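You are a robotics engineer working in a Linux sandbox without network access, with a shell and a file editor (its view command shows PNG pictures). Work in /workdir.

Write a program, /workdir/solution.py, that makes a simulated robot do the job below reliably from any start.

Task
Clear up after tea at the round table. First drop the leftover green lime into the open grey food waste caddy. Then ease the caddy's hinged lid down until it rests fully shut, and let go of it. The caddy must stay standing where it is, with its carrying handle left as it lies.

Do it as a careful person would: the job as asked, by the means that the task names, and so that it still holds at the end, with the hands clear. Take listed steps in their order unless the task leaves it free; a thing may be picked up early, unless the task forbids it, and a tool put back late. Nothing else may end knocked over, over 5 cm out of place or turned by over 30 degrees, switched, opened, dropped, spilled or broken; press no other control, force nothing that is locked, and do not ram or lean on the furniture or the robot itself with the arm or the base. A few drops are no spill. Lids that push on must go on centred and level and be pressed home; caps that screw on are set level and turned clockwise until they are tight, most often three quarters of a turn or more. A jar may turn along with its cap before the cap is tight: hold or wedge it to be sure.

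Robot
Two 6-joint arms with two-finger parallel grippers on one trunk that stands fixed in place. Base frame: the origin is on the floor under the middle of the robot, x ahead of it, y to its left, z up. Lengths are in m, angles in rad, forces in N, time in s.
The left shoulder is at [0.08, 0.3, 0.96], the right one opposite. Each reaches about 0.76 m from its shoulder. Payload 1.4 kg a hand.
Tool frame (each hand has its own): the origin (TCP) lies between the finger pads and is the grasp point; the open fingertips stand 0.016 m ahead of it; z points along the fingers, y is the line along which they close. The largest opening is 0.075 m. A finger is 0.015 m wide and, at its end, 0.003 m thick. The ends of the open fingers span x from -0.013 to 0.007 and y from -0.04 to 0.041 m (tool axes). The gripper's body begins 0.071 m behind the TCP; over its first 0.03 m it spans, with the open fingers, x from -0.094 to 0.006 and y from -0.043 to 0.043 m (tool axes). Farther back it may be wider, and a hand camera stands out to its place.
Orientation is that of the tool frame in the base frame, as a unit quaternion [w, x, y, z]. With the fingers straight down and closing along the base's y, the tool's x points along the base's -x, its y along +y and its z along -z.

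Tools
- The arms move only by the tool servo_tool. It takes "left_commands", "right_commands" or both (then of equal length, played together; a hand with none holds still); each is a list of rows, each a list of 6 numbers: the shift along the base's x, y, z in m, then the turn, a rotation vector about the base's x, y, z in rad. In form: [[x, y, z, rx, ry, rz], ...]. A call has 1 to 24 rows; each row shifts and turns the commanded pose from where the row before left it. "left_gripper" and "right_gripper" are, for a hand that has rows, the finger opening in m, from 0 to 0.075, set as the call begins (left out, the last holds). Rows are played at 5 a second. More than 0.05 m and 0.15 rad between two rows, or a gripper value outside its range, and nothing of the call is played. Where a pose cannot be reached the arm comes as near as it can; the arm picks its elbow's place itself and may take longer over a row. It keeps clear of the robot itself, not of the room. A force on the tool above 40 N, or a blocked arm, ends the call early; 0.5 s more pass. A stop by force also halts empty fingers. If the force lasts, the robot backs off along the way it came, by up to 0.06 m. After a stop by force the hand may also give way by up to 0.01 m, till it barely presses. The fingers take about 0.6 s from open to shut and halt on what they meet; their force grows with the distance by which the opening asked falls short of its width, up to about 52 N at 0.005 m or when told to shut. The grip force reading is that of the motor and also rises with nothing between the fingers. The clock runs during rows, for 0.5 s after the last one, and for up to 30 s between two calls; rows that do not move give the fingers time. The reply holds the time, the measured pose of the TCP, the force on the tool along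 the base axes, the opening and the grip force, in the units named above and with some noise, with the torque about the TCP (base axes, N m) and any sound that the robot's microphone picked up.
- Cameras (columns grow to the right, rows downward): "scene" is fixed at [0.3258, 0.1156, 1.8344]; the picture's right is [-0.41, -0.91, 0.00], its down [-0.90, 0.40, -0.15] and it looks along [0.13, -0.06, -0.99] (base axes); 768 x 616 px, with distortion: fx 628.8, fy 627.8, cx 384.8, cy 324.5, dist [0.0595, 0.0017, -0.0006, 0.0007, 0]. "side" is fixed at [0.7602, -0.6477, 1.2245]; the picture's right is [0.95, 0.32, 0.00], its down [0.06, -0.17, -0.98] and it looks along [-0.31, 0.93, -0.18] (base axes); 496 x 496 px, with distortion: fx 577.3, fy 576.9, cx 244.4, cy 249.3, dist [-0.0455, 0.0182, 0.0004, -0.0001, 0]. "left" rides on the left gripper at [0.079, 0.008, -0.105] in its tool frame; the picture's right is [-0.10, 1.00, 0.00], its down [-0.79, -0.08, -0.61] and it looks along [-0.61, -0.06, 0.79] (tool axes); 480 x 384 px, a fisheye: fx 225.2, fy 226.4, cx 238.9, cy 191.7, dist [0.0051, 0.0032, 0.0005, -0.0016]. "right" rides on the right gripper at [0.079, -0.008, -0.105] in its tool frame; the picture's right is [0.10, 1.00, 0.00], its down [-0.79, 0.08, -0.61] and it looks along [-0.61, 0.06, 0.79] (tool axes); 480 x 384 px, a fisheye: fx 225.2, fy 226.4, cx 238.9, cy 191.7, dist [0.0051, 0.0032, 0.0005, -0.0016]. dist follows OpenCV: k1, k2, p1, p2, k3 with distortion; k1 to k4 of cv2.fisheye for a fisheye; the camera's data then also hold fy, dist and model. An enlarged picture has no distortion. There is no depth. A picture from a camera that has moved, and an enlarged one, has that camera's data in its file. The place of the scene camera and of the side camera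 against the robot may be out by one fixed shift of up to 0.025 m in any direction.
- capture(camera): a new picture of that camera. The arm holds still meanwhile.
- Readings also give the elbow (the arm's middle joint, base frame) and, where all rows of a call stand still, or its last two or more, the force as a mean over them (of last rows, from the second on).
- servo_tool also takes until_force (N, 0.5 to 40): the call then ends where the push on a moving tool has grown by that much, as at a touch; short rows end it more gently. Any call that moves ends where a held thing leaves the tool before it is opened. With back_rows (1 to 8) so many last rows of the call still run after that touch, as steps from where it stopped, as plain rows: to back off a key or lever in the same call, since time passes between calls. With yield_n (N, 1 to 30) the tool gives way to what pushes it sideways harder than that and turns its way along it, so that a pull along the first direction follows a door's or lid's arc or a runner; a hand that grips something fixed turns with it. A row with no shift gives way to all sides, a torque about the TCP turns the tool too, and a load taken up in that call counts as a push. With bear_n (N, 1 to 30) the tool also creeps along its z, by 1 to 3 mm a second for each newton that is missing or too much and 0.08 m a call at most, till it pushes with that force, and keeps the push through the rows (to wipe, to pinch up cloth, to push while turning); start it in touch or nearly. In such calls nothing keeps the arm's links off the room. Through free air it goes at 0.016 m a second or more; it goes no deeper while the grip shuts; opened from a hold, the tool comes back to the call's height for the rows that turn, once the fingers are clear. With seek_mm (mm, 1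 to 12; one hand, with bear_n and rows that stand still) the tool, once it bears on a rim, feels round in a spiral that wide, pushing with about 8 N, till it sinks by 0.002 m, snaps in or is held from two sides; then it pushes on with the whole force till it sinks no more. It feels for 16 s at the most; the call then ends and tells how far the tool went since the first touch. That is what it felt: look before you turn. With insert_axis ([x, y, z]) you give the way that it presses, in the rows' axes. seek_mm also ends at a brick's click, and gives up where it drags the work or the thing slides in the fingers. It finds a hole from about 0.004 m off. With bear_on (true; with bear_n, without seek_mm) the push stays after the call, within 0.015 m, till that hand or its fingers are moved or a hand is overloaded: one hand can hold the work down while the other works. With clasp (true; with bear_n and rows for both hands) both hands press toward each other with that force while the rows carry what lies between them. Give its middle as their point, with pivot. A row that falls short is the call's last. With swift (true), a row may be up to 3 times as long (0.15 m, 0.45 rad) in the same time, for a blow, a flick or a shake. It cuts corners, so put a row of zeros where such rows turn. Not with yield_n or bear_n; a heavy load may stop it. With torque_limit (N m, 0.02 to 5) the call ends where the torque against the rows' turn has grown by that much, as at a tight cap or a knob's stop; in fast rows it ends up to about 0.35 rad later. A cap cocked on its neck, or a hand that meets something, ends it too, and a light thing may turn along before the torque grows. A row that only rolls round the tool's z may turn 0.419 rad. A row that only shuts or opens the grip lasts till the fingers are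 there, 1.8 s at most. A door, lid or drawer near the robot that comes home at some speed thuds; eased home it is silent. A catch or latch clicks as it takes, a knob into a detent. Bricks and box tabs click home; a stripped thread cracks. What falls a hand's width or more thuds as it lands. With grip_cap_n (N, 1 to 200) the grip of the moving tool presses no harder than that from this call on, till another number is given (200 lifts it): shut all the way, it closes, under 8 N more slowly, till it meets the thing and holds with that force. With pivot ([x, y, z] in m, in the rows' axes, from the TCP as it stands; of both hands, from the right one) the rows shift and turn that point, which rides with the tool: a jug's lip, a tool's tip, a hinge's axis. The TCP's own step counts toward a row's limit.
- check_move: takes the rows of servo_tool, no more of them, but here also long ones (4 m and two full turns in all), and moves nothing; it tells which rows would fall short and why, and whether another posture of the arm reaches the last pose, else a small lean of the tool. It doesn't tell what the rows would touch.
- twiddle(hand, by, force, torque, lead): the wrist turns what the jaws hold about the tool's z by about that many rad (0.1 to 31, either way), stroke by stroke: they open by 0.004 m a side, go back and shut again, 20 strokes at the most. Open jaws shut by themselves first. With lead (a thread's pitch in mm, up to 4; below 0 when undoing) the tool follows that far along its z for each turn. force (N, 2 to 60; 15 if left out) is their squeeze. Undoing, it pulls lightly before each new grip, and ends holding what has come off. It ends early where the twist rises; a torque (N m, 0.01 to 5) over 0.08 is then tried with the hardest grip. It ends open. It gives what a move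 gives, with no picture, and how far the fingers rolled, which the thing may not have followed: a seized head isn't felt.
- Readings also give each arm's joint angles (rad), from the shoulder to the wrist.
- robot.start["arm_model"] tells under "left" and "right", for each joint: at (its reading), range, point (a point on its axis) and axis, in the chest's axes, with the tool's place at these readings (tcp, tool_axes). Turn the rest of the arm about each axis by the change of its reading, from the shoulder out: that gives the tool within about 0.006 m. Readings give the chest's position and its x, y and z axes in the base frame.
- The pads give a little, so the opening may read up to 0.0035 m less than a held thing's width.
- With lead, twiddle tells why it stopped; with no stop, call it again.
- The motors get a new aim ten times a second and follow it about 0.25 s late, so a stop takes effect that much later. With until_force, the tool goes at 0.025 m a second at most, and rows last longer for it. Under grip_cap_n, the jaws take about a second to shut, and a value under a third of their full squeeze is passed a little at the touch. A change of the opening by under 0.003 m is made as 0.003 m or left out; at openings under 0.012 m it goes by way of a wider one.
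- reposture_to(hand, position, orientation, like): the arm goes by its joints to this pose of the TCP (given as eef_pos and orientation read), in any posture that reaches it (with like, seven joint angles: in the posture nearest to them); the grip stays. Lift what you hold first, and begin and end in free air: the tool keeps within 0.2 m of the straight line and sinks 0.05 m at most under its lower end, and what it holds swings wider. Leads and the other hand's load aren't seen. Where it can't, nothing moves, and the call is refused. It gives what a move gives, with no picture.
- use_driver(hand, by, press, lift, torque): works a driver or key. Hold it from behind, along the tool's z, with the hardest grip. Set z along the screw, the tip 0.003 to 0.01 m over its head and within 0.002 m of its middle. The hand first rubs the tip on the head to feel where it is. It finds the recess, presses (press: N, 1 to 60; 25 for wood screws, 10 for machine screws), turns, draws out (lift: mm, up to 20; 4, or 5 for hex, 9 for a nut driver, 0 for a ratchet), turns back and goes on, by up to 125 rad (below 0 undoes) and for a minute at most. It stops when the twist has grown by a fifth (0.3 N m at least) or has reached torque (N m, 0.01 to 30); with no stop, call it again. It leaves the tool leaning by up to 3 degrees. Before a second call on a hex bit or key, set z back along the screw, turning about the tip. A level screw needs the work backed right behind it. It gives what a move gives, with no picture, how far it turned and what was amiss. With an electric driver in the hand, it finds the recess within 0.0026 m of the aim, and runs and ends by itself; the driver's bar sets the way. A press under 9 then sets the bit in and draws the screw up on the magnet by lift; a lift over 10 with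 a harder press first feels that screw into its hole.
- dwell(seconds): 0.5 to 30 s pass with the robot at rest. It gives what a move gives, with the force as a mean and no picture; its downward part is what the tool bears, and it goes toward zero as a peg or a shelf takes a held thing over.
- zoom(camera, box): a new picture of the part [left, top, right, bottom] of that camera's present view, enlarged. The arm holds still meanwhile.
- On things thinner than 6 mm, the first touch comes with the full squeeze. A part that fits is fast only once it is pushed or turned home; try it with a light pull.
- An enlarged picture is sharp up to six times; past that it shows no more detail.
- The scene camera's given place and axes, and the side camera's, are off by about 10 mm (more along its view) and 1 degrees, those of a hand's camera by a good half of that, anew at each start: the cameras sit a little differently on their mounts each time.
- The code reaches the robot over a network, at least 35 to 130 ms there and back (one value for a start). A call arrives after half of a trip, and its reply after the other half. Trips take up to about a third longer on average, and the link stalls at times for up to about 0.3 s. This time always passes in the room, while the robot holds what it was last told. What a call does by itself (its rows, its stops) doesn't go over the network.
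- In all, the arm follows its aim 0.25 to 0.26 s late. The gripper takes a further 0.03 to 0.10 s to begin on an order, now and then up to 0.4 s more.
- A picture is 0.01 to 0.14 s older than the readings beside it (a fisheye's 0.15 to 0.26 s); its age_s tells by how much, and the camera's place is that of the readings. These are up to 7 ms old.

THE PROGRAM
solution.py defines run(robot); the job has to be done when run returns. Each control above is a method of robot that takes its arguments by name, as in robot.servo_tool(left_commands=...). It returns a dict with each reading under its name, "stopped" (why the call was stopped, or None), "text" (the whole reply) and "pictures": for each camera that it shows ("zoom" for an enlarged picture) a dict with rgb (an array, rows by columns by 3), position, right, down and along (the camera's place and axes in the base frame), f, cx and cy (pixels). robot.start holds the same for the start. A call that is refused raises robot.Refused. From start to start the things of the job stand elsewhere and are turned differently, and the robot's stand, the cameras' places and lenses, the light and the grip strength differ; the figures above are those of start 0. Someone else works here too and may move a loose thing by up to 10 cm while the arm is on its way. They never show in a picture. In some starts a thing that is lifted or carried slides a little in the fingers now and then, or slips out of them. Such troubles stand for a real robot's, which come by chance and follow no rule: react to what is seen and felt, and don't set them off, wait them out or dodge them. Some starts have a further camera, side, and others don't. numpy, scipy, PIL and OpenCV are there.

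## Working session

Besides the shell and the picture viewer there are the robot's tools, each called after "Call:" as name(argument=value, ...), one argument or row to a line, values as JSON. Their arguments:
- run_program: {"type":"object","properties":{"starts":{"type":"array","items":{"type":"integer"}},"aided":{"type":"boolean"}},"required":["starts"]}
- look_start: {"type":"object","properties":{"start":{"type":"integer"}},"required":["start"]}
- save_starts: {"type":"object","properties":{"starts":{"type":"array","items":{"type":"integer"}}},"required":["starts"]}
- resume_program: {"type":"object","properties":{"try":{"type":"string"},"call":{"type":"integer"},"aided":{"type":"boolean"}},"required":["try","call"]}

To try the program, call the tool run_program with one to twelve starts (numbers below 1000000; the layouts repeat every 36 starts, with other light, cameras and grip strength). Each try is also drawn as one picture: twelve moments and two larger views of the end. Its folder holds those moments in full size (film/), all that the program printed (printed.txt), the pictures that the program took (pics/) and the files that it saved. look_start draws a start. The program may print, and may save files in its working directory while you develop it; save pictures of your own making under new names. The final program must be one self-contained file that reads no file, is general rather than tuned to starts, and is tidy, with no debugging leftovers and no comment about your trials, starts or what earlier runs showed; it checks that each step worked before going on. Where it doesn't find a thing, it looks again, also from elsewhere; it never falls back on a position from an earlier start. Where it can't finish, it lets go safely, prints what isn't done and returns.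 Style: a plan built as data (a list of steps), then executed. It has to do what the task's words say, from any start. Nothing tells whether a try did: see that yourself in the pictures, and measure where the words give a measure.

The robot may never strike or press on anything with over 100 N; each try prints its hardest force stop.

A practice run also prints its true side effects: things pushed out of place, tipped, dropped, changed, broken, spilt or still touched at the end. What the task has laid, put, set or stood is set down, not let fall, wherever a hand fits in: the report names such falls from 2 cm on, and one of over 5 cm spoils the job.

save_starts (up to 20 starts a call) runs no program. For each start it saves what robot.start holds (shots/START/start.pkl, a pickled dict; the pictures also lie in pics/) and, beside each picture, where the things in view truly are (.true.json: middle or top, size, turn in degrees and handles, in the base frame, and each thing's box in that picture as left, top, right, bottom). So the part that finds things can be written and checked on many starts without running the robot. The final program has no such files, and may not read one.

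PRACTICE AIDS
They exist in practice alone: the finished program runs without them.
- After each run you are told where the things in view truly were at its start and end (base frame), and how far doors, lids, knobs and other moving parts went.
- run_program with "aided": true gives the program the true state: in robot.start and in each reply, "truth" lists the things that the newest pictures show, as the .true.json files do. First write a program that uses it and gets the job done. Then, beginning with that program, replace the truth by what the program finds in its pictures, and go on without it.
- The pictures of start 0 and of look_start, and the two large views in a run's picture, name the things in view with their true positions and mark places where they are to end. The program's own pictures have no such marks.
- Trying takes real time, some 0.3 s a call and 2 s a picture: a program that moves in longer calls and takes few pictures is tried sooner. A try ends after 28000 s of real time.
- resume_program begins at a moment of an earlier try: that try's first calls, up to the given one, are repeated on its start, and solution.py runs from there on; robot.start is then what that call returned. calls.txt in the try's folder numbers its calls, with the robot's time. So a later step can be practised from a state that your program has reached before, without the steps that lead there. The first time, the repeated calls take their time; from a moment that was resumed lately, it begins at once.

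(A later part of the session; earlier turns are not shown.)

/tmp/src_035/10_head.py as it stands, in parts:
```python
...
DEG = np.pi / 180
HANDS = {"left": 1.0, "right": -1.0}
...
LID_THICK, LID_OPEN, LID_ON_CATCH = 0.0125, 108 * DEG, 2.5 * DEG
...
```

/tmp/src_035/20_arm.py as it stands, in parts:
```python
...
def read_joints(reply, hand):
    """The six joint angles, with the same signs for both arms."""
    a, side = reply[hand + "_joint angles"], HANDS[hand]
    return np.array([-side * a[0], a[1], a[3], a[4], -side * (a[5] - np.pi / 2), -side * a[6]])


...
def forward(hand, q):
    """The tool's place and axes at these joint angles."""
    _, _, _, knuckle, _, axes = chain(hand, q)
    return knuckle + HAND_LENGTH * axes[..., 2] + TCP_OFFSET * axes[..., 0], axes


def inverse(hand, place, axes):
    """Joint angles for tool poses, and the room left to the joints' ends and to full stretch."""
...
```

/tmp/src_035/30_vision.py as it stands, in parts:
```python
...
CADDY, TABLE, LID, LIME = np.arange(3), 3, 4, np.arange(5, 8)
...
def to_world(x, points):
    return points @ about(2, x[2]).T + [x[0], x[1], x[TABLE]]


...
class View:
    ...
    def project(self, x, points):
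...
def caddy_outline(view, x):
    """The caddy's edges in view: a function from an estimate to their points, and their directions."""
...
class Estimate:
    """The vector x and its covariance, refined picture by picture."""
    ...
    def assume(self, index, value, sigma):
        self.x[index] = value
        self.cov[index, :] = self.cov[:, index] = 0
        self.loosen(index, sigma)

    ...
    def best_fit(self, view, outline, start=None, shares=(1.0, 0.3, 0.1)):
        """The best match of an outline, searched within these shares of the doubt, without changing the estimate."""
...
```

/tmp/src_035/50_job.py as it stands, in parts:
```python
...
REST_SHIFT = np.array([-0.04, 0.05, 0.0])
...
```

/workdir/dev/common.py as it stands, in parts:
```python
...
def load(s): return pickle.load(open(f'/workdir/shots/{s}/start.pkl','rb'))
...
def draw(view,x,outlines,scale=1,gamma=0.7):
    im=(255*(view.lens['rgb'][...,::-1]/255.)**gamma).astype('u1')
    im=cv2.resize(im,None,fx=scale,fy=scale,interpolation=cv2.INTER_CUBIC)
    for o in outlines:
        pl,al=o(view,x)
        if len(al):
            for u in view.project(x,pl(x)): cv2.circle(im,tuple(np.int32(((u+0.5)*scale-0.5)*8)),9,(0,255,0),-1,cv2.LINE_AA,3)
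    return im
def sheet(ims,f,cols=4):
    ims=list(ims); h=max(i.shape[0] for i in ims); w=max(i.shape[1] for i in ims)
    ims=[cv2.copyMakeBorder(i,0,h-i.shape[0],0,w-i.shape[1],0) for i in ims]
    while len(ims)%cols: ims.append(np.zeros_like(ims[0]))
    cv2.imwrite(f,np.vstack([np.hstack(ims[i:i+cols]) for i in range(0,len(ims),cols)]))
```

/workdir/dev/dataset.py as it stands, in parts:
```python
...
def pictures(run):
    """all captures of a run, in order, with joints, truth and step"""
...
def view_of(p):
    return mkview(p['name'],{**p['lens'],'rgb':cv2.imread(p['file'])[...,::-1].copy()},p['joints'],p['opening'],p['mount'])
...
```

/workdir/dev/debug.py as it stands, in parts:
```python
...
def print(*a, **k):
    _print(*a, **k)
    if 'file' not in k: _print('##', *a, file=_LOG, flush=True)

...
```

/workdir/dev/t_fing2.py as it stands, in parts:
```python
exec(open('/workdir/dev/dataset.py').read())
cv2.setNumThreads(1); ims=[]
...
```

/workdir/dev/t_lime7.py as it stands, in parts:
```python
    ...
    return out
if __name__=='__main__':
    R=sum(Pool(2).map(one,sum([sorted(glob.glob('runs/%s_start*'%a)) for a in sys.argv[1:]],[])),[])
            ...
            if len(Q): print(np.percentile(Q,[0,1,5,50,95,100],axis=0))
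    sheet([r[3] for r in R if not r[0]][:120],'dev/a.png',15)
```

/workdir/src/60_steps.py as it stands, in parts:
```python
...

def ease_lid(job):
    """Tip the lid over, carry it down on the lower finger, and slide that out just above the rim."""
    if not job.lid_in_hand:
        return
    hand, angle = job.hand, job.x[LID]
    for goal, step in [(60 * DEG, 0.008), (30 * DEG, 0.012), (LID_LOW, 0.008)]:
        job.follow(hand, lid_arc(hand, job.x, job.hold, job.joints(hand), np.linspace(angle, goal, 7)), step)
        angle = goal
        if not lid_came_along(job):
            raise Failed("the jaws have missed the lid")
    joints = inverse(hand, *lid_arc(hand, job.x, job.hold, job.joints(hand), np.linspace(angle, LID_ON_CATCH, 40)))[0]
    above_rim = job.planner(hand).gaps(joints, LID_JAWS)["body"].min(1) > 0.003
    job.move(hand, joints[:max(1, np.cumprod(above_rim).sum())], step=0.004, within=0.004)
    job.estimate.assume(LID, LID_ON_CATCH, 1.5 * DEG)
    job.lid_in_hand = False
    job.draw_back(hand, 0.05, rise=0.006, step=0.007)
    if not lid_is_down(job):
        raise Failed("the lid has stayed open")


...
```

Call:
run_program(
  starts=[1104,1105,1106,1107,1108,1109,1110,1111,1112,1113,1114,1115],
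)

```text
start 1104: the program ran to its end; ended at 172 s after 96 calls; force stops 0; side effects: none; picture: runs/036_start1104/film.png
truly, at the start (base frame, m): lime middle [0.367, 0.101, 0.744], turned -151.0 degrees; food waste caddy middle [0.472, -0.057, 0.819], turned -94.0 degrees; food waste caddy lid middle [0.602, -0.065, 1.004], turned to 108.0 degrees (shut 0.0, open 108.0); cornflower teacup middle [0.624, -0.24, 0.754], turned -59.0 degrees; food waste caddy handle middle [0.566, -0.063, 0.878], turned to -94.0 degrees (shut -94.0, open 94.0); marigold teacup middle [0.829, 0.275, 0.754], turned -43.0 degrees
truly, at the end (base frame, m): lime middle [0.505, -0.123, 0.749], turned -53.0 degrees; food waste caddy middle [0.474, -0.057, 0.819], turned -94.0 degrees; food waste caddy lid middle [0.473, -0.057, 0.92], turned to -0.0 degrees (shut 0.0, open 108.0); cornflower teacup middle [0.624, -0.24, 0.754], turned -59.0 degrees; food waste caddy handle middle [0.567, -0.063, 0.878], turned to -94.0 degrees (shut -94.0, open 94.0); cloth-bound book middle [0.052, -0.624, 1.006], turned 134.0 degrees; cloth-bound book middle [0.086, -0.656, 1.011], turned 134.0 degrees; cloth-bound book middle [0.021, -0.592, 1.0], turned 134.0 degrees; cloth-bound book middle [0.118, -0.688, 1.017], turned 135.0 degrees; cloth-bound book middle [-0.012, -0.559, 0.995], turned 137.0 degrees; cloth-bound book middle [0.15, -0.722, 1.022], turned 136.0 degrees
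truly, parts that move: food waste caddy lid turns from 0 (shut) to 108 (open) degrees: 108 at the start, -0 to 108 on the way, -0 at the end; food waste caddy handle turns from -94 (shut) to 94 (open) degrees: -94 at the start, -94 to -94 on the way, -94 at the end
The lime is in the caddy, and the lid is shut.

start 1105: the program ran to its end; ended at 180 s after 98 calls; force stops 0; side effects: none; picture: runs/036_start1105/film.png
truly, at the start (base frame, m): lime middle [0.402, 0.121, 0.744], turned -116.0 degrees; food waste caddy middle [0.503, -0.018, 0.819], turned 31.0 degrees; food waste caddy lid middle [0.437, 0.095, 1.004], turned to 108.0 degrees (shut 0.0, open 108.0); food waste caddy handle middle [0.455, 0.063, 0.878], turned to -94.0 degrees (shut -94.0, open 94.0); cornflower teacup middle [0.657, -0.137, 0.754], turned -59.0 degrees
truly, at the end (base frame, m): lime middle [0.55, -0.024, 0.748], turned 134.0 degrees; food waste caddy middle [0.503, -0.018, 0.819], turned 31.0 degrees; food waste caddy lid middle [0.503, -0.019, 0.92], turned to -0.0 degrees (shut 0.0, open 108.0); food waste caddy handle middle [0.455, 0.063, 0.878], turned to -94.0 degrees (shut -94.0, open 94.0); cornflower teacup middle [0.657, -0.137, 0.754], turned -59.0 degrees; cloth-bound book middle [0.057, -0.627, 1.0], turned 134.0 degrees; cloth-bound book middle [0.024, -0.594, 0.995], turned 137.0 degrees; cloth-bound book middle [0.087, -0.66, 1.006], turned 134.0 degrees; cloth-bound book middle [0.121, -0.691, 1.011], turned 134.0 degrees; cloth-bound book middle [0.153, -0.724, 1.017], turned 135.0 degrees
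truly, parts that move: food waste caddy lid turns from 0 (shut) to 108 (open) degrees: 108 at the start, -0 to 108 on the way, -0 at the end; food waste caddy handle turns from -94 (shut) to 94 (open) degrees: -94 at the start, -94 to -94 on the way, -94 at the end
The lime is in the caddy, and the lid is shut.

start 1106: the program ran to its end; ended at 165 s after 94 calls; force stops 0; side effects: none; picture: runs/036_start1106/film.png
truly, at the start (base frame, m): lime middle [0.557, 0.18, 0.744], turned -133.0 degrees; food waste caddy middle [0.489, -0.052, 0.819], turned -167.0 degrees; food waste caddy lid middle [0.517, -0.179, 1.004], turned to 108.0 degrees (shut 0.0, open 108.0); cornflower teacup middle [0.342, -0.217, 0.754], turned -149.0 degrees; food waste caddy handle middle [0.509, -0.143, 0.878], turned to -94.0 degrees (shut -94.0, open 94.0); marigold teacup middle [0.735, -0.298, 0.754], turned -133.0 degrees
truly, at the end (base frame, m): lime middle [0.554, -0.072, 0.749], turned -40.0 degrees; food waste caddy middle [0.49, -0.052, 0.819], turned -167.0 degrees; food waste caddy lid middle [0.489, -0.051, 0.92], turned to -0.0 degrees (shut 0.0, open 108.0); cornflower teacup middle [0.342, -0.217, 0.754], turned -149.0 degrees; food waste caddy handle middle [0.51, -0.143, 0.878], turned to -94.0 degrees (shut -94.0, open 94.0); marigold teacup middle [0.735, -0.298, 0.754], turned -133.0 degrees
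truly, parts that move: food waste caddy lid turns from 0 (shut) to 108 (open) degrees: 108 at the start, -0 to 108 on the way, -0 at the end; food waste caddy handle turns from -94 (shut) to 94 (open) degrees: -94 at the start, -94 to -94 on the way, -94 at the end
The lime is in the caddy, and the lid is shut.

start 1107: the program ran to its end; ended at 178 s after 95 calls; force stops 0; side effects: none; picture: runs/036_start1107/film.png
truly, at the start (base frame, m): lime middle [0.418, 0.046, 0.744], turned -145.0 degrees; food waste caddy middle [0.609, -0.046, 0.819], turned -54.0 degrees; food waste caddy lid middle [0.714, 0.03, 1.004], turned to 108.0 degrees (shut 0.0, open 108.0); cornflower teacup middle [0.693, -0.242, 0.754], turned -59.0 degrees; food waste caddy handle middle [0.685, 0.009, 0.878], turned to -94.0 degrees (shut -94.0, open 94.0)
truly, at the end (base frame, m): lime middle [0.654, -0.074, 0.749], turned -119.0 degrees; food waste caddy middle [0.61, -0.048, 0.819], turned -54.0 degrees; food waste caddy lid middle [0.609, -0.048, 0.92], turned to -0.0 degrees (shut 0.0, open 108.0); cornflower teacup middle [0.693, -0.242, 0.754], turned -59.0 degrees; cloth-bound book middle [0.057, -0.627, 1.0], turned 134.0 degrees; cloth-bound book middle [0.024, -0.594, 0.995], turned 137.0 degrees; cloth-bound book middle [0.087, -0.66, 1.006], turned 134.0 degrees; cloth-bound book middle [0.121, -0.691, 1.011], turned 134.0 degrees; cloth-bound book middle [0.153, -0.724, 1.017], turned 135.0 degrees
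truly, parts that move: food waste caddy lid turns from 0 (shut) to 108 (open) degrees: 108 at the start, -0 to 108 on the way, -0 at the end; food waste caddy handle turns from -94 (shut) to 94 (open) degrees: -94 at the start, -94 to -94 on the way, -94 at the end
The lime is in the caddy, and the lid is shut.

start 1108: the program ran to its end; ended at 182 s after 95 calls; force stops 0; side effects: none; picture: runs/036_start1108/film.png
truly, at the start (base frame, m): lime middle [0.334, 0.0, 0.744], turned 69.0 degrees; food waste caddy middle [0.569, -0.118, 0.819], turned 9.0 degrees; food waste caddy lid middle [0.55, 0.011, 1.004], turned to 108.0 degrees (shut 0.0, open 108.0); food waste caddy handle middle [0.556, -0.025, 0.878], turned to -94.0 degrees (shut -94.0, open 94.0); cornflower teacup middle [0.757, -0.237, 0.754], turned -59.0 degrees
truly, at the end (base frame, m): lime middle [0.603, -0.111, 0.748], turned 148.0 degrees; food waste caddy middle [0.568, -0.118, 0.819], turned 8.0 degrees; food waste caddy lid middle [0.568, -0.119, 0.92], turned to -0.0 degrees (shut 0.0, open 108.0); food waste caddy handle middle [0.555, -0.025, 0.878], turned to -94.0 degrees (shut -94.0, open 94.0); cloth-bound book middle [0.057, -0.627, 1.0], turned 134.0 degrees; cloth-bound book middle [0.024, -0.594, 0.995], turned 137.0 degrees; cloth-bound book middle [0.087, -0.66, 1.006], turned 134.0 degrees; cornflower teacup middle [0.757, -0.237, 0.754], turned -59.0 degrees; cloth-bound book middle [0.121, -0.691, 1.011], turned 134.0 degrees; cloth-bound book middle [0.153, -0.724, 1.017], turned 135.0 degrees
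truly, parts that move: food waste caddy lid turns from 0 (shut) to 108 (open) degrees: 108 at the start, -0 to 108 on the way, -0 at the end; food waste caddy handle turns from -94 (shut) to 94 (open) degrees: -94 at the start, -94 to -94 on the way, -94 at the end
The lime is in the caddy, and the lid is shut.

start 1109: the program ran to its end; ended at 200 s after 115 calls; force stops 0; side effects: none; picture: runs/036_start1109/film.png
truly, at the start (base frame, m): lime middle [0.408, 0.112, 0.744], turned 76.0 degrees; food waste caddy middle [0.544, -0.174, 0.819], turned -54.0 degrees; food waste caddy lid middle [0.65, -0.097, 1.004], turned to 108.0 degrees (shut 0.0, open 108.0); food waste caddy handle middle [0.62, -0.119, 0.878], turned to -94.0 degrees (shut -94.0, open 94.0); cornflower teacup middle [0.775, -0.256, 0.754], turned -59.0 degrees
truly, at the end (base frame, m): lime middle [0.614, -0.177, 0.749], turned 138.0 degrees; food waste caddy middle [0.546, -0.173, 0.819], turned -54.0 degrees; food waste caddy lid middle [0.545, -0.174, 0.92], turned to -0.0 degrees (shut 0.0, open 108.0); food waste caddy handle middle [0.621, -0.118, 0.878], turned to -94.0 degrees (shut -94.0, open 94.0); cloth-bound book middle [0.057, -0.627, 1.0], turned 134.0 degrees; cloth-bound book middle [0.024, -0.594, 0.995], turned 137.0 degrees; cloth-bound book middle [0.087, -0.66, 1.006], turned 134.0 degrees; cloth-bound book middle [0.121, -0.691, 1.011], turned 134.0 degrees; cornflower teacup middle [0.775, -0.256, 0.754], turned -59.0 degrees; cloth-bound book middle [0.153, -0.724, 1.017], turned 135.0 degrees
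truly, parts that move: food waste caddy lid turns from 0 (shut) to 108 (open) degrees: 108 at the start, -0 to 108 on the way, -0 at the end; food waste caddy handle turns from -94 (shut) to 94 (open) degrees: -94 at the start, -94 to -94 on the way, -94 at the end
Could not pick up the lime: things are no longer where they were.
The lime is in the caddy, and the lid is shut.

start 1110: the program ran to its end; ended at 183 s after 96 calls; force stops 0; side effects: none; picture: runs/036_start1110/film.png
truly, at the start (base frame, m): lime middle [0.354, 0.188, 0.744], turned 57.0 degrees; food waste caddy middle [0.505, 0.092, 0.819], turned -40.0 degrees; food waste caddy lid middle [0.588, 0.192, 1.004], turned to 108.0 degrees (shut 0.0, open 108.0); food waste caddy handle middle [0.565, 0.164, 0.878], turned to -94.0 degrees (shut -94.0, open 94.0); cornflower teacup middle [0.632, -0.112, 0.754], turned -59.0 degrees
truly, at the end (base frame, m): lime middle [0.516, 0.121, 0.749], turned -164.0 degrees; food waste caddy middle [0.506, 0.093, 0.819], turned -40.0 degrees; food waste caddy lid middle [0.505, 0.092, 0.92], turned to -0.0 degrees (shut 0.0, open 108.0); food waste caddy handle middle [0.566, 0.165, 0.878], turned to -94.0 degrees (shut -94.0, open 94.0); cornflower teacup middle [0.632, -0.112, 0.754], turned -59.0 degrees; cloth-bound book middle [0.052, -0.624, 1.006], turned 134.0 degrees; cloth-bound book middle [0.086, -0.656, 1.011], turned 134.0 degrees; cloth-bound book middle [0.021, -0.592, 1.0], turned 134.0 degrees; cloth-bound book middle [0.118, -0.688, 1.017], turned 135.0 degrees; cloth-bound book middle [-0.012, -0.559, 0.995], turned 137.0 degrees; cloth-bound book middle [0.15, -0.722, 1.022], turned 136.0 degrees
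truly, parts that move: food waste caddy lid turns from 0 (shut) to 108 (open) degrees: 108 at the start, -0 to 108 on the way, -0 at the end; food waste caddy handle turns from -94 (shut) to 94 (open) degrees: -94 at the start, -94 to -94 on the way, -94 at the end
The lime is in the caddy, and the lid is shut.

start 1111: the program ran to its end; ended at 189 s after 98 calls; force stops 0; side effects: none; picture: runs/036_start1111/film.png
truly, at the start (base frame, m): lime middle [0.411, 0.013, 0.744], turned 136.0 degrees; food waste caddy middle [0.532, -0.106, 0.819], turned -44.0 degrees; food waste caddy lid middle [0.622, -0.012, 1.004], turned to 108.0 degrees (shut 0.0, open 108.0); cornflower teacup middle [0.679, -0.256, 0.754], turned -59.0 degrees; food waste caddy handle middle [0.597, -0.039, 0.878], turned to -94.0 degrees (shut -94.0, open 94.0)
truly, at the end (base frame, m): lime middle [0.531, -0.108, 0.748], turned -156.0 degrees; food waste caddy middle [0.532, -0.106, 0.819], turned -44.0 degrees; food waste caddy lid middle [0.531, -0.107, 0.92], turned to -0.0 degrees (shut 0.0, open 108.0); cornflower teacup middle [0.679, -0.256, 0.754], turned -59.0 degrees; food waste caddy handle middle [0.597, -0.039, 0.878], turned to -94.0 degrees (shut -94.0, open 94.0); cloth-bound book middle [0.057, -0.627, 1.0], turned 134.0 degrees; cloth-bound book middle [0.024, -0.594, 0.995], turned 137.0 degrees; cloth-bound book middle [0.087, -0.66, 1.006], turned 134.0 degrees; cloth-bound book middle [0.121, -0.691, 1.011], turned 134.0 degrees; cloth-bound book middle [0.153, -0.724, 1.017], turned 135.0 degrees
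truly, parts that move: food waste caddy lid turns from 0 (shut) to 108 (open) degrees: 108 at the start, -0 to 108 on the way, -0 at the end; food waste caddy handle turns from -94 (shut) to 94 (open) degrees: -94 at the start, -94 to -94 on the way, -94 at the end
The lime is in the caddy, and the lid is shut.

start 1112: the program ran to its end; ended at 157 s after 94 calls; force stops 0; side effects: none; picture: runs/036_start1112/film.png
truly, at the start (base frame, m): lime middle [0.431, 0.001, 0.744], turned 163.0 degrees; food waste caddy middle [0.547, -0.216, 0.819], turned -42.0 degrees; food waste caddy lid middle [0.634, -0.119, 1.004], turned to 108.0 degrees (shut 0.0, open 108.0); food waste caddy handle middle [0.61, -0.146, 0.878], turned to -94.0 degrees (shut -94.0, open 94.0); cloth-bound book middle [0.024, -0.594, 0.995], turned 137.0 degrees; cloth-bound book middle [0.057, -0.627, 1.0], turned 134.0 degrees
truly, at the end (base frame, m): lime middle [0.597, -0.237, 0.749], turned -41.0 degrees; food waste caddy middle [0.547, -0.216, 0.819], turned -42.0 degrees; food waste caddy lid middle [0.547, -0.217, 0.92], turned to -0.0 degrees (shut 0.0, open 108.0); cloth-bound book middle [0.024, -0.594, 0.995], turned 137.0 degrees; cloth-bound book middle [0.057, -0.627, 1.0], turned 134.0 degrees; food waste caddy handle middle [0.61, -0.147, 0.878], turned to -94.0 degrees (shut -94.0, open 94.0); cloth-bound book middle [-0.01, -0.563, 0.622], turned 137.0 degrees; cloth-bound book middle [-0.042, -0.529, 0.617], turned 137.0 degrees
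truly, parts that move: food waste caddy lid turns from 0 (shut) to 108 (open) degrees: 108 at the start, -0 to 108 on the way, -0 at the end; food waste caddy handle turns from -94 (shut) to 94 (open) degrees: -94 at the start, -94 to -94 on the way, -94 at the end
The lime is in the caddy, and the lid is shut.

start 1113: the program ran to its end; ended at 174 s after 95 calls; force stops 0; side effects: none; picture: runs/036_start1113/film.png
truly, at the start (base frame, m): lime middle [0.389, 0.004, 0.744], turned -68.0 degrees; food waste caddy middle [0.581, -0.118, 0.819], turned -58.0 degrees; food waste caddy lid middle [0.691, -0.049, 1.004], turned to 108.0 degrees (shut 0.0, open 108.0); cornflower teacup middle [0.689, -0.317, 0.754], turned -59.0 degrees; food waste caddy handle middle [0.66, -0.069, 0.878], turned to -94.0 degrees (shut -94.0, open 94.0)
truly, at the end (base frame, m): lime middle [0.603, -0.074, 0.751], turned -43.0 degrees; food waste caddy middle [0.58, -0.118, 0.819], turned -58.0 degrees; food waste caddy lid middle [0.579, -0.118, 0.92], turned to -0.0 degrees (shut 0.0, open 108.0); cornflower teacup middle [0.689, -0.317, 0.754], turned -59.0 degrees; food waste caddy handle middle [0.66, -0.069, 0.878], turned to -94.0 degrees (shut -94.0, open 94.0); cloth-bound book middle [0.059, -0.63, 0.995], turned 137.0 degrees; cloth-bound book middle [0.092, -0.662, 1.0], turned 134.0 degrees; cloth-bound book middle [0.122, -0.695, 1.006], turned 134.0 degrees; cloth-bound book middle [0.156, -0.727, 1.011], turned 134.0 degrees
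truly, parts that move: food waste caddy lid turns from 0 (shut) to 108 (open) degrees: 108 at the start, -0 to 108 on the way, -0 at the end; food waste caddy handle turns from -94 (shut) to 94 (open) degrees: -94 at the start, -94 to -94 on the way, -94 at the end
The lime is in the caddy, and the lid is shut.

start 1114: the program ran to its end; ended at 155 s after 92 calls; force stops 0; side effects: none; picture: runs/036_start1114/film.png
truly, at the start (base frame, m): lime middle [0.394, -0.044, 0.744], turned -142.0 degrees; food waste caddy middle [0.58, 0.037, 0.819], turned -66.0 degrees; food waste caddy lid middle [0.699, 0.09, 1.004], turned to 108.0 degrees (shut 0.0, open 108.0); food waste caddy handle middle [0.666, 0.075, 0.878], turned to -94.0 degrees (shut -94.0, open 94.0); cornflower teacup middle [0.801, -0.205, 0.754], turned -59.0 degrees
truly, at the end (base frame, m): lime middle [0.588, 0.11, 0.751], turned 149.0 degrees; food waste caddy middle [0.581, 0.038, 0.819], turned -66.0 degrees; food waste caddy lid middle [0.58, 0.037, 0.92], turned to -0.0 degrees (shut 0.0, open 108.0); food waste caddy handle middle [0.667, 0.075, 0.878], turned to -94.0 degrees (shut -94.0, open 94.0); cloth-bound book middle [0.059, -0.63, 0.995], turned 137.0 degrees; cloth-bound book middle [0.092, -0.662, 1.0], turned 134.0 degrees; cloth-bound book middle [0.122, -0.695, 1.006], turned 134.0 degrees; cloth-bound book middle [0.156, -0.727, 1.011], turned 134.0 degrees
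truly, parts that move: food waste caddy lid turns from 0 (shut) to 108 (open) degrees: 108 at the start, -0 to 108 on the way, -0 at the end; food waste caddy handle turns from -94 (shut) to 94 (open) degrees: -94 at the start, -94 to -94 on the way, -94 at the end
The lime is in the caddy, and the lid is shut.

start 1115: the program ran to its end; ended at 165 s after 97 calls; force stops 0; side effects: none; picture: runs/036_start1115/film.png
truly, at the start (base frame, m): lime middle [0.346, 0.11, 0.744], turned -107.0 degrees; food waste caddy middle [0.561, -0.018, 0.819], turned -118.0 degrees; food waste caddy lid middle [0.677, -0.079, 1.004], turned to 108.0 degrees (shut 0.0, open 108.0); food waste caddy handle middle [0.644, -0.062, 0.878], turned to -94.0 degrees (shut -94.0, open 94.0); marigold teacup middle [0.829, 0.275, 0.754], turned -43.0 degrees
truly, at the end (base frame, m): lime middle [0.595, -0.071, 0.752], turned -65.0 degrees; food waste caddy middle [0.565, -0.018, 0.819], turned -117.0 degrees; food waste caddy lid middle [0.564, -0.018, 0.92], turned to -0.0 degrees (shut 0.0, open 108.0); food waste caddy handle middle [0.648, -0.062, 0.878], turned to -94.0 degrees (shut -94.0, open 94.0); cloth-bound book middle [0.052, -0.624, 1.006], turned 134.0 degrees; cloth-bound book middle [0.086, -0.656, 1.011], turned 134.0 degrees; cloth-bound book middle [0.021, -0.592, 1.0], turned 134.0 degrees; cloth-bound book middle [0.118, -0.688, 1.017], turned 135.0 degrees; cloth-bound book middle [-0.012, -0.559, 0.995], turned 137.0 degrees; cloth-bound book middle [0.15, -0.722, 1.022], turned 136.0 degrees
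truly, parts that move: food waste caddy lid turns from 0 (shut) to 108 (open) degrees: 108 at the start, -0 to 108 on the way, -0 at the end; food waste caddy handle turns from -94 (shut) to 94 (open) degrees: -94 at the start, -94 to -94 on the way, -94 at the end
The lime is in the caddy, and the lid is shut.
```

```bash
cd /workdir; python dev/summ.py 036; grep -n -B14 -A16 "Could not" runs/036_start1109/log.txt | cut -c1-170; grep -n -A60 "step take_lid" runs/035_start1100/log.txt | tail -5; tail -22 runs/035_start1100/log.txt | cut -c1-150
```

```text
start1104 | s69 l66 r64 s71 f93 l78 s71 f75 l83 s71 s71 s72 f88 l58 s71 f87 l85 s71 f75 l87 s72 f82 l74 s59 l72 s62 l76 s64 l82 s66 | lid | Fz 2.3 | 37:drop_ thud; 92:press click
start1105 | s73 l74 r62 s74 f86 l62 s73 f81 l55 s84 s75 s75 r62 s75 r60 s76 r60 s66 f85 r61 s57 f73 r50 s61 f72 r46 s56 s57 r89 s63 | lid | Fz 2.7 | 37:drop_ thud; 94:press click
start1106 | s71 f91 l!49 r56 s71 l62 s72 l72 s76 s71 s72 f!51 r69 s72 r65 s72 r70 s64 f66 r69 s52 f77 r64 s62 r44 s63 r89 s64 | lid | Fz 2.8 | 37:drop_ thud; 90:press click
start1107 | s71 f98 l61 r80 s68 r62 s68 r66 s69 s74 s75 f92 l65 s74 f93 l66 s73 f87 l53 s74 f78 l44 s72 f71 l62 s72 l53 s71 s65 l57 s75 | lid | Fz 2.9 | 37:drop_ thud; 91:press click
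start1108 | s75 l!51 r!53 s76 l54 s75 l68 s79 s75 s75 f80 l68 s75 f82 l60 s74 f78 l62 s81 f86 l51 s70 f82 l45 s75 f70 l!20 s78 s87 r72 s82 | lid | Fz 3.6 | 37:drop_ thud; 91:press click
start1109 | s72 f!64 l61 r70 s73 l!00 s73 r!00 s73 r!00 s76 s77 s76 f82 l56 s77 f84 l55 s77 f82 l66 s75 f77 l62 s75 f72 l59 s72 f82 l58 s75 s74 r87 s72 | lid | Fz 2.6 | <Could not pick up the lime: things are no longer where they were.>; 52:drop_ thud; 111:press click
start1110 | s76 f72 l55 r59 s76 f!62 l63 s77 f73 l59 s77 s75 s75 f98 l59 s75 f85 l59 s76 f81 l65 s83 l66 s68 f73 l58 s65 f77 l50 s68 l91 s67 | lid | Fz 3.3 | 37:drop_ thud; 92:press click
start1111 | s75 l68 r69 s74 r63 s74 r56 s72 s74 s74 l62 s74 l66 s74 l59 s84 l59 s74 f77 l65 s64 f79 l53 s66 s64 r88 s67 | lid | Fz 2.8 | 37:drop_ thud; 94:press click
start1112 | s76 l76 r!50 s76 r75 s78 r!00 s80 s77 s77 f92 r69 s77 f89 r72 s79 f88 r73 s79 f77 r59 s62 f79 r66 s62 f86 r58 s74 r75 s83 | lid | Fz 3.5 | 37:drop_ thud; 90:press click
start1113 | s72 f70 l63 r73 s73 r64 s74 r57 s76 s73 s72 f76 l59 s72 f82 l65 s73 f79 l68 s73 l75 s67 f75 l70 s59 f70 l67 s60 s56 r84 s56 | lid | Fz 2.9 | 37:drop_ thud; 91:press click
start1114 | s70 l61 r62 s69 l59 s68 l!00 s75 s70 s69 f77 l72 s70 f89 l75 s69 f74 l80 s67 f73 l76 s64 f71 l69 s62 f73 l75 s54 s67 l91 s58 | lid | Fz 3.0 | 37:drop_ thud; 88:press click
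start1115 | s75 l81 r61 s75 r64 s81 r64 s81 s76 s75 f87 r49 s75 f81 r62 s75 r65 s76 f84 r64 s74 f76 r51 s77 f79 r46 s77 s75 r86 s74 | lid | Fz 2.8 | 37:drop_ thud; 93:press click
27-   lime scene True [0.409 0.124 0.747] [(0.023, 0.92), (0.009, 0.62), (0.027, 0.45), (0.029, 0.44)]
28-## step draw_lime_near
29-## step pick_up_lime
30-   plan left 0.83 [ 3.147 -0.001  0.333  0.   ]
31-   plan right 0.78 [ 2.616 -0.109 -0.187 -0.001]
32-19 t24.6 rows9 d[  58. -227.  -58.] l [0.416 0.12  0.832] op 0.0751 Fz 0.8 lid None     
33-      err [ 1.9 -2.5 -0.3] [-0.2  0.  -0.1 -0.6 -0.1 -0. ]
34-21 t25.6 left l [0.416 0.12  0.832] op 0.0751 Fz 0.1 lid None     
35-23 t26.8 scene l [0.416 0.12  0.832] op 0.0751 Fz 0.8 lid None     
36-   lime scene False [0.409 0.124 0.747] [(0.009, 0.66), (0.027, 0.45), (0.029, 0.44), (0.029, 0.4)]
37-   fit left caddy False match 0.00 n 13 lid 108.3 tcp in caddy [-313.   58.  106.] shift [0. 0. 0.] sd [6.6 7.9 7.3]
38-   fit left caddy False match 0.00 n 13 lid 108.3 tcp in caddy [-313.   58.  106.] shift [0. 0. 0.] sd [11.2 11.9 11.4]
39-   fit left caddy False match 0.00 n 13 lid 108.3 tcp in caddy [-313.   58.  106.] shift [0. 0. 0.] sd [6.6 7.9 7.3]
40-   lime left True [0.405 0.099 0.746] [(0.111, 0.91), (0.033, 0.5), (0.109, 0.89), (0.029, 0.55)]
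41:## Could not pick up the lime: things are no longer where they were.
42-## step survey_table
43-25 t28.2 scene l [0.416 0.12  0.832] op 0.0751 Fz 1.3 lid None     
44-   fit scene caddy True match 0.73 n 273 lid 108.3 
45-27 t30.9 scene l [0.416 0.12  0.832] op 0.0751 Fz 0.2 lid None     
46-29 t32.1 scene l [0.416 0.12  0.832] op 0.0751 Fz 1.0 lid None     
47-   lime scene False [0.405 0.099 0.746] [(0.009, 0.65), (0.027, 0.45), (0.029, 0.44), (0.029, 0.4)]
48-   plan left 0.24 [ 2.121  0.467  1.87  -0.04   0.026  0.318]
49-   plan right 0.89 [ 2.896  0.051 -1.92   0.026 -0.047  0.359]
50-30 t35.0 rows10 d[-63. 228.  59.] l [0.355 0.347 0.887] op 0.0751 Fz -0.2 lid None     
51-      err [-3.8 -1.1  0.8] [ 0.1  0.1 -0.1  1.1  0.3  0. ]
52-31 t39.9 rows19 d[158. 192.  90.] r [ 0.515 -0.162  0.979] op 0.0751 Fz -1.7 lid None     
53-      err [-0.3 -1.7  0.4] [-0.2  0.2 -0.5  0.6 -0.1 -0.1]
54-33 t41.0 right r [ 0.515 -0.162  0.979] op 0.0751 Fz -1.7 lid None     
55-   lime right True [0.395 0.136 0.746] [(0.047, 0.87), (0.042, 0.55), (0.042, 0.55), (0.045, 0.75)]
56-## step draw_lime_near
57-## step pick_up_lime
128-   fit scene caddy True match 0.54 n 173 lid 2.5 
129-## step press_lid
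130-   plan left 0.71 [ 2.382  0.102  1.788 -0.001 -0.058]
131-   plan right 0.71 [ 2.525 -0.099 -1.805  0.001 -0.058]
132-82 t126.1 rows4 d[0. 0. 0.] r [ 0.525 -0.17   0.96 ] op 0.0 Fz -1.9 lid None     
87 t132.5 right r [ 0.598 -0.045  0.993] op 0.0 Fz 0.4 lid None     
   fit right caddy True match 0.88 n 44 lid 2.8 tcp in caddy [  5. -57. 257.] shift [-2.4  2.8 -6. ] sd [0.9 1.3 1.6]
88 t135.1 rows7 d[ -4.  -1. -29.] r [ 0.594 -0.046  0.957] op 0.0 Fz -0.6 lid None     
      err [-0.3  0.4 -2.8] [ 0.2  0.1  0.5 -0.5  0.6  0. ]
89 t140.4 rows24 d[0. 0. 0.] r [ 0.594 -0.046  0.957] op 0.0 Fz -1.7 lid None     
90 t145.8 rows24 d[0. 0. 0.] r [ 0.593 -0.047  0.955] op 0.0 Fz -1.4 lid None   click  
91 t147.8 rows7 d[-1. -1. 50.] r [ 0.594 -0.047  1.01 ] op 0.0 Fz -2.7 lid None     
      err [ 2.  -0.2  5.1] [-0.1 -0.  -0.7  0.1  0.  -0.1]
## step clear_hands
92 t153.0 rows21 d[-239. -301. -125.] r [ 0.357 -0.348  0.884] op 0.0 Fz 0.2 lid None     
      err [-1.8  0.2 -0.1] [-0.  -0.4  0.6 -0.2  0.   0.1]
94 t154.1 scene l [0.353 0.352 0.888] op 0.075 Fz 0.8 lid None     
   fit scene caddy False match 0.48 n 179 lid 2.7 
   plan left -inf [ 1.485  1.309  1.587 -0.202  0.21   0.44 ]
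   plan right -inf [ 1.487 -1.309 -1.656 -0.2    0.21   0.442]
   plan left 0.91 [ 2.466  0.603  1.919 -0.202 -0.288  0.44 ]
   plan right -inf [ 1.396  1.309  1.535 -0.2   -0.29   0.44 ]
95 t161.0 rows21 d[ 171. -233.  219.] l [0.525 0.122 1.103] op 0.075 Fz -2.5 lid None     
      err [ 2.  -2.5  4.4] [-0.4  0.5 -1.4  0.4 -0.4 -0.2]
97 t162.0 left l [0.525 0.122 1.103] op 0.075 Fz -1.7 lid None     
   fit left caddy True match 0.61 n 204 lid 2.7 tcp in caddy [ -94. -218.  392.] shift [ 5.1  1.5 -0.6] sd [3.1 2.  1.9]
## The lime is in the caddy, and the lid is shut.
```

```bash
cd /workdir; export OMP_NUM_THREADS=1 OPENBLAS_NUM_THREADS=1; cat > dev/t_shut.py <<'E'
exec(open('/workdir/dev/dataset.py').read())
from multiprocessing import Pool
def fits(E,view):
    out=[]
    for lid in (LID_OPEN,LID_ON_CATCH):
        t=copy.deepcopy(E); t.assume([*CADDY,LID],[*E.x[CADDY],lid],[0.007,0.007,0.05,1.5*DEG])
        x,_,m=t.best_fit(view,caddy_outline,shares=[1.0]); out+= [m,len(caddy_outline(view,x)[1])]
    return out,x
def one(run):
    P=pictures(run); chk=sorted(glob.glob('runs/%s/chk_*.pkl'%run)); s=int(run.split('start')[1]); d0=load(s%36); out=[]; ims=[]
    rest={}
    for h,sd in HANDS.items():
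        pl,ax=forward(h,read_joints(d0,h)); rest[h]=inverse(h,pl+REST_SHIFT*[1,sd,1],ax)[0]
    for step in ('take_lid','ease_lid','clear_hands'):
        Q=[p for p in P if p['step']==step and p['name']=='scene']; p=Q[0] if step!='ease_lid' else Q[-1]
        c=pickle.load(open([f for f in chk if int(f.split('chk_')[1][:3])<p['n']+(3 if step=='take_lid' else 0)][-1],'rb'))
        E=Estimate(); E.x,E.cov=c['x'],c['cov']
        p={**p,'joints':rest if step=='clear_hands' else c['joints']}
        v=view_of(p); o,x=fits(E,v); out.append(o)
        if step=='clear_hands':
            u=v.project(x,to_world(x,np.array([0,0,0.19]))); im=cv2.copyMakeBorder(draw(v,x,[caddy_outline],2),220,220,220,220,0)
            im=im[int(2*u[1]):int(2*u[1])+440,int(2*u[0]):int(2*u[0])+440].copy(); cv2.putText(im,'%d %.2f'%(s,o[2]),(5,20),0,0.6,(255,255,0),2)
    return run,out,im
if __name__=='__main__':
    R=Pool(2).map(one,[os.path.basename(r) for r in sorted(glob.glob('runs/03[456]_start*'))])
    for run,out,_ in R: print(run[9:],*['| %.2f %3d  %.2f %3d  -> %4.0f %4.0f'%(*o,(o[0]-.35)*o[1],(o[2]-.35)*o[3]) for o in out])
    sheet([r[2] for r in sorted(R,key=lambda r:r[1][2][2])[:6]],'dev/a.png',3)
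E
time timeout 560 python dev/t_shut.py
```

```text
1080 | 0.68 269  0.59 146  ->   89   34 | 0.32 259  0.70 124  ->   -7   44 | 0.33 270  0.71 132  ->   -4   48
1081 | 0.75 265  0.64 133  ->  107   38 | 0.30 253  0.64 128  ->  -13   38 | 0.28 266  0.66 135  ->  -20   41
1082 | 0.79 286  0.62 162  ->  127   44 | 0.33 258  0.74 136  ->   -6   53 | 0.34 286  0.72 164  ->   -2   61
1083 | 0.70 253  0.51 155  ->   89   25 | 0.34 255  0.58 147  ->   -3   34 | 0.33 262  0.60 147  ->   -6   36
1084 | 0.76 263  0.65 138  ->  107   42 | 0.33 245  0.78 109  ->   -6   47 | 0.35 265  0.73 132  ->    0   50
1085 | 0.77 234  0.71 108  ->   99   39 | 0.28 224  0.63 104  ->  -16   29 | 0.27 234  0.67 109  ->  -18   35
1086 | 0.79 281  0.64 159  ->  124   46 | 0.30 265  0.68 139  ->  -14   46 | 0.33 280  0.68 160  ->   -6   53
1087 | 0.72 274  0.50 149  ->  102   23 | 0.28 246  0.67 126  ->  -16   40 | 0.28 273  0.61 150  ->  -18   39
1088 | 0.72 267  0.60 136  ->   99   34 | 0.32 250  0.68 129  ->   -6   42 | 0.30 268  0.69 137  ->  -13   47
1089 | 0.74 218  0.64  92  ->   84   27 | 0.33 208  0.81  85  ->   -5   39 | 0.24 218  0.88  92  ->  -25   49
1090 | 0.67 277  0.52 145  ->   87   25 | 0.30 243  0.64 107  ->  -13   31 | 0.33 278  0.65 145  ->   -5   44
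1091 | 0.73 255  0.47 166  ->   98   21 | 0.28 240  0.65 144  ->  -16   44 | 0.30 260  0.66 161  ->  -12   50
1092 | 0.71 273  0.71 152  ->   98   54 | 0.37 253  0.67 143  ->    6   46 | 0.37 274  0.75 155  ->    6   63
1093 | 0.77 239  0.74 113  ->  101   44 | 0.24 230  0.74 100  ->  -25   39 | 0.24 239  0.78 113  ->  -26   49
1094 | 0.75 287  0.54 169  ->  116   32 | 0.34 265  0.65 146  ->   -1   44 | 0.33 295  0.66 176  ->   -6   54
1095 | 0.77 224  0.73  74  ->   93   28 | 0.23 217  0.63  69  ->  -26   20 | 0.21 224  0.74  74  ->  -31   29
1096 | 0.75 226  0.67  74  ->   90   24 | 0.30 218  0.83  70  ->  -11   33 | 0.32 226  0.87  74  ->   -8   39
1097 | 0.65 251  0.47 156  ->   76   18 | 0.34 258  0.63 154  ->   -2   43 | 0.35 265  0.62 155  ->    1   42
1098 | 0.69 295  0.53 178  ->  102   31 | 0.39 264  0.62 145  ->   11   39 | 0.34 293  0.60 178  ->   -3   45
1099 | 0.74 297  0.54 179  ->  117   33 | 0.42 267  0.66 145  ->   19   45 | 0.40 298  0.65 180  ->   14   54
1100 | 0.69 297  0.56 178  ->  100   37 | 0.33 267  0.58 148  ->   -6   34 | 0.31 296  0.55 178  ->  -11   36
1101 | 0.79 273  0.59 154  ->  119   38 | 0.30 241  0.75 122  ->  -12   49 | 0.32 275  0.71 154  ->   -8   55
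1102 | 0.71 287  0.58 168  ->  103   39 | 0.32 262  0.71 142  ->   -8   51 | 0.34 289  0.64 170  ->   -2   49
1103 | 0.72 252  0.70 104  ->   94   37 | 0.28 234  0.69  96  ->  -17   33 | 0.29 252  0.81 107  ->  -14   50
1104 | 0.71 272  0.58 139  ->   98   32 | 0.33 251  0.63 133  ->   -6   37 | 0.33 270  0.67 142  ->   -4   46
1105 | 0.75 227  0.48 124  ->   90   16 | 0.24 214  0.55 124  ->  -23   25 | 0.24 225  0.65 123  ->  -24   37
1106 | 0.73 280  0.67 156  ->  105   50 | 0.36 260  0.63 138  ->    2   38 | 0.39 283  0.66 157  ->   12   48
1107 | 0.75 234  0.65  91  ->   92   27 | 0.21 226  0.69  86  ->  -31   30 | 0.21 246  0.74  91  ->  -35   36
1108 | 0.75 226  0.75  87  ->   91   34 | 0.23 217  0.77  77  ->  -27   32 | 0.23 226  0.82  87  ->  -26   41
1109 | 0.77 273  0.61 136  ->  114   35 | 0.32 246  0.76 114  ->   -7   47 | 0.35 273  0.74 135  ->    1   52
1110 | 0.76 270  0.49 148  ->  109   21 | 0.30 255  0.68 129  ->  -14   42 | 0.30 271  0.66 149  ->  -13   47
1111 | 0.74 279  0.58 161  ->  109   37 | 0.33 253  0.70 126  ->   -6   44 | 0.33 279  0.68 161  ->   -5   52
1112 | 0.77 226  0.78 108  ->   95   46 | 0.25 214  0.73  96  ->  -21   37 | 0.26 226  0.84 109  ->  -20   53
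1113 | 0.73 291  0.58 174  ->  110   39 | 0.35 264  0.61 145  ->   -0   37 | 0.34 289  0.60 173  ->   -2   44
1114 | 0.70 288  0.53 170  ->   99   31 | 0.30 261  0.60 142  ->  -13   36 | 0.32 286  0.60 171  ->   -8   43
1115 | 0.76 282  0.71 167  ->  116   60 | 0.39 254  0.77 143  ->    9   59 | 0.38 284  0.76 167  ->    9   69
real	0m48.672s
user	1m21.821s
sys	0m4.667s
```

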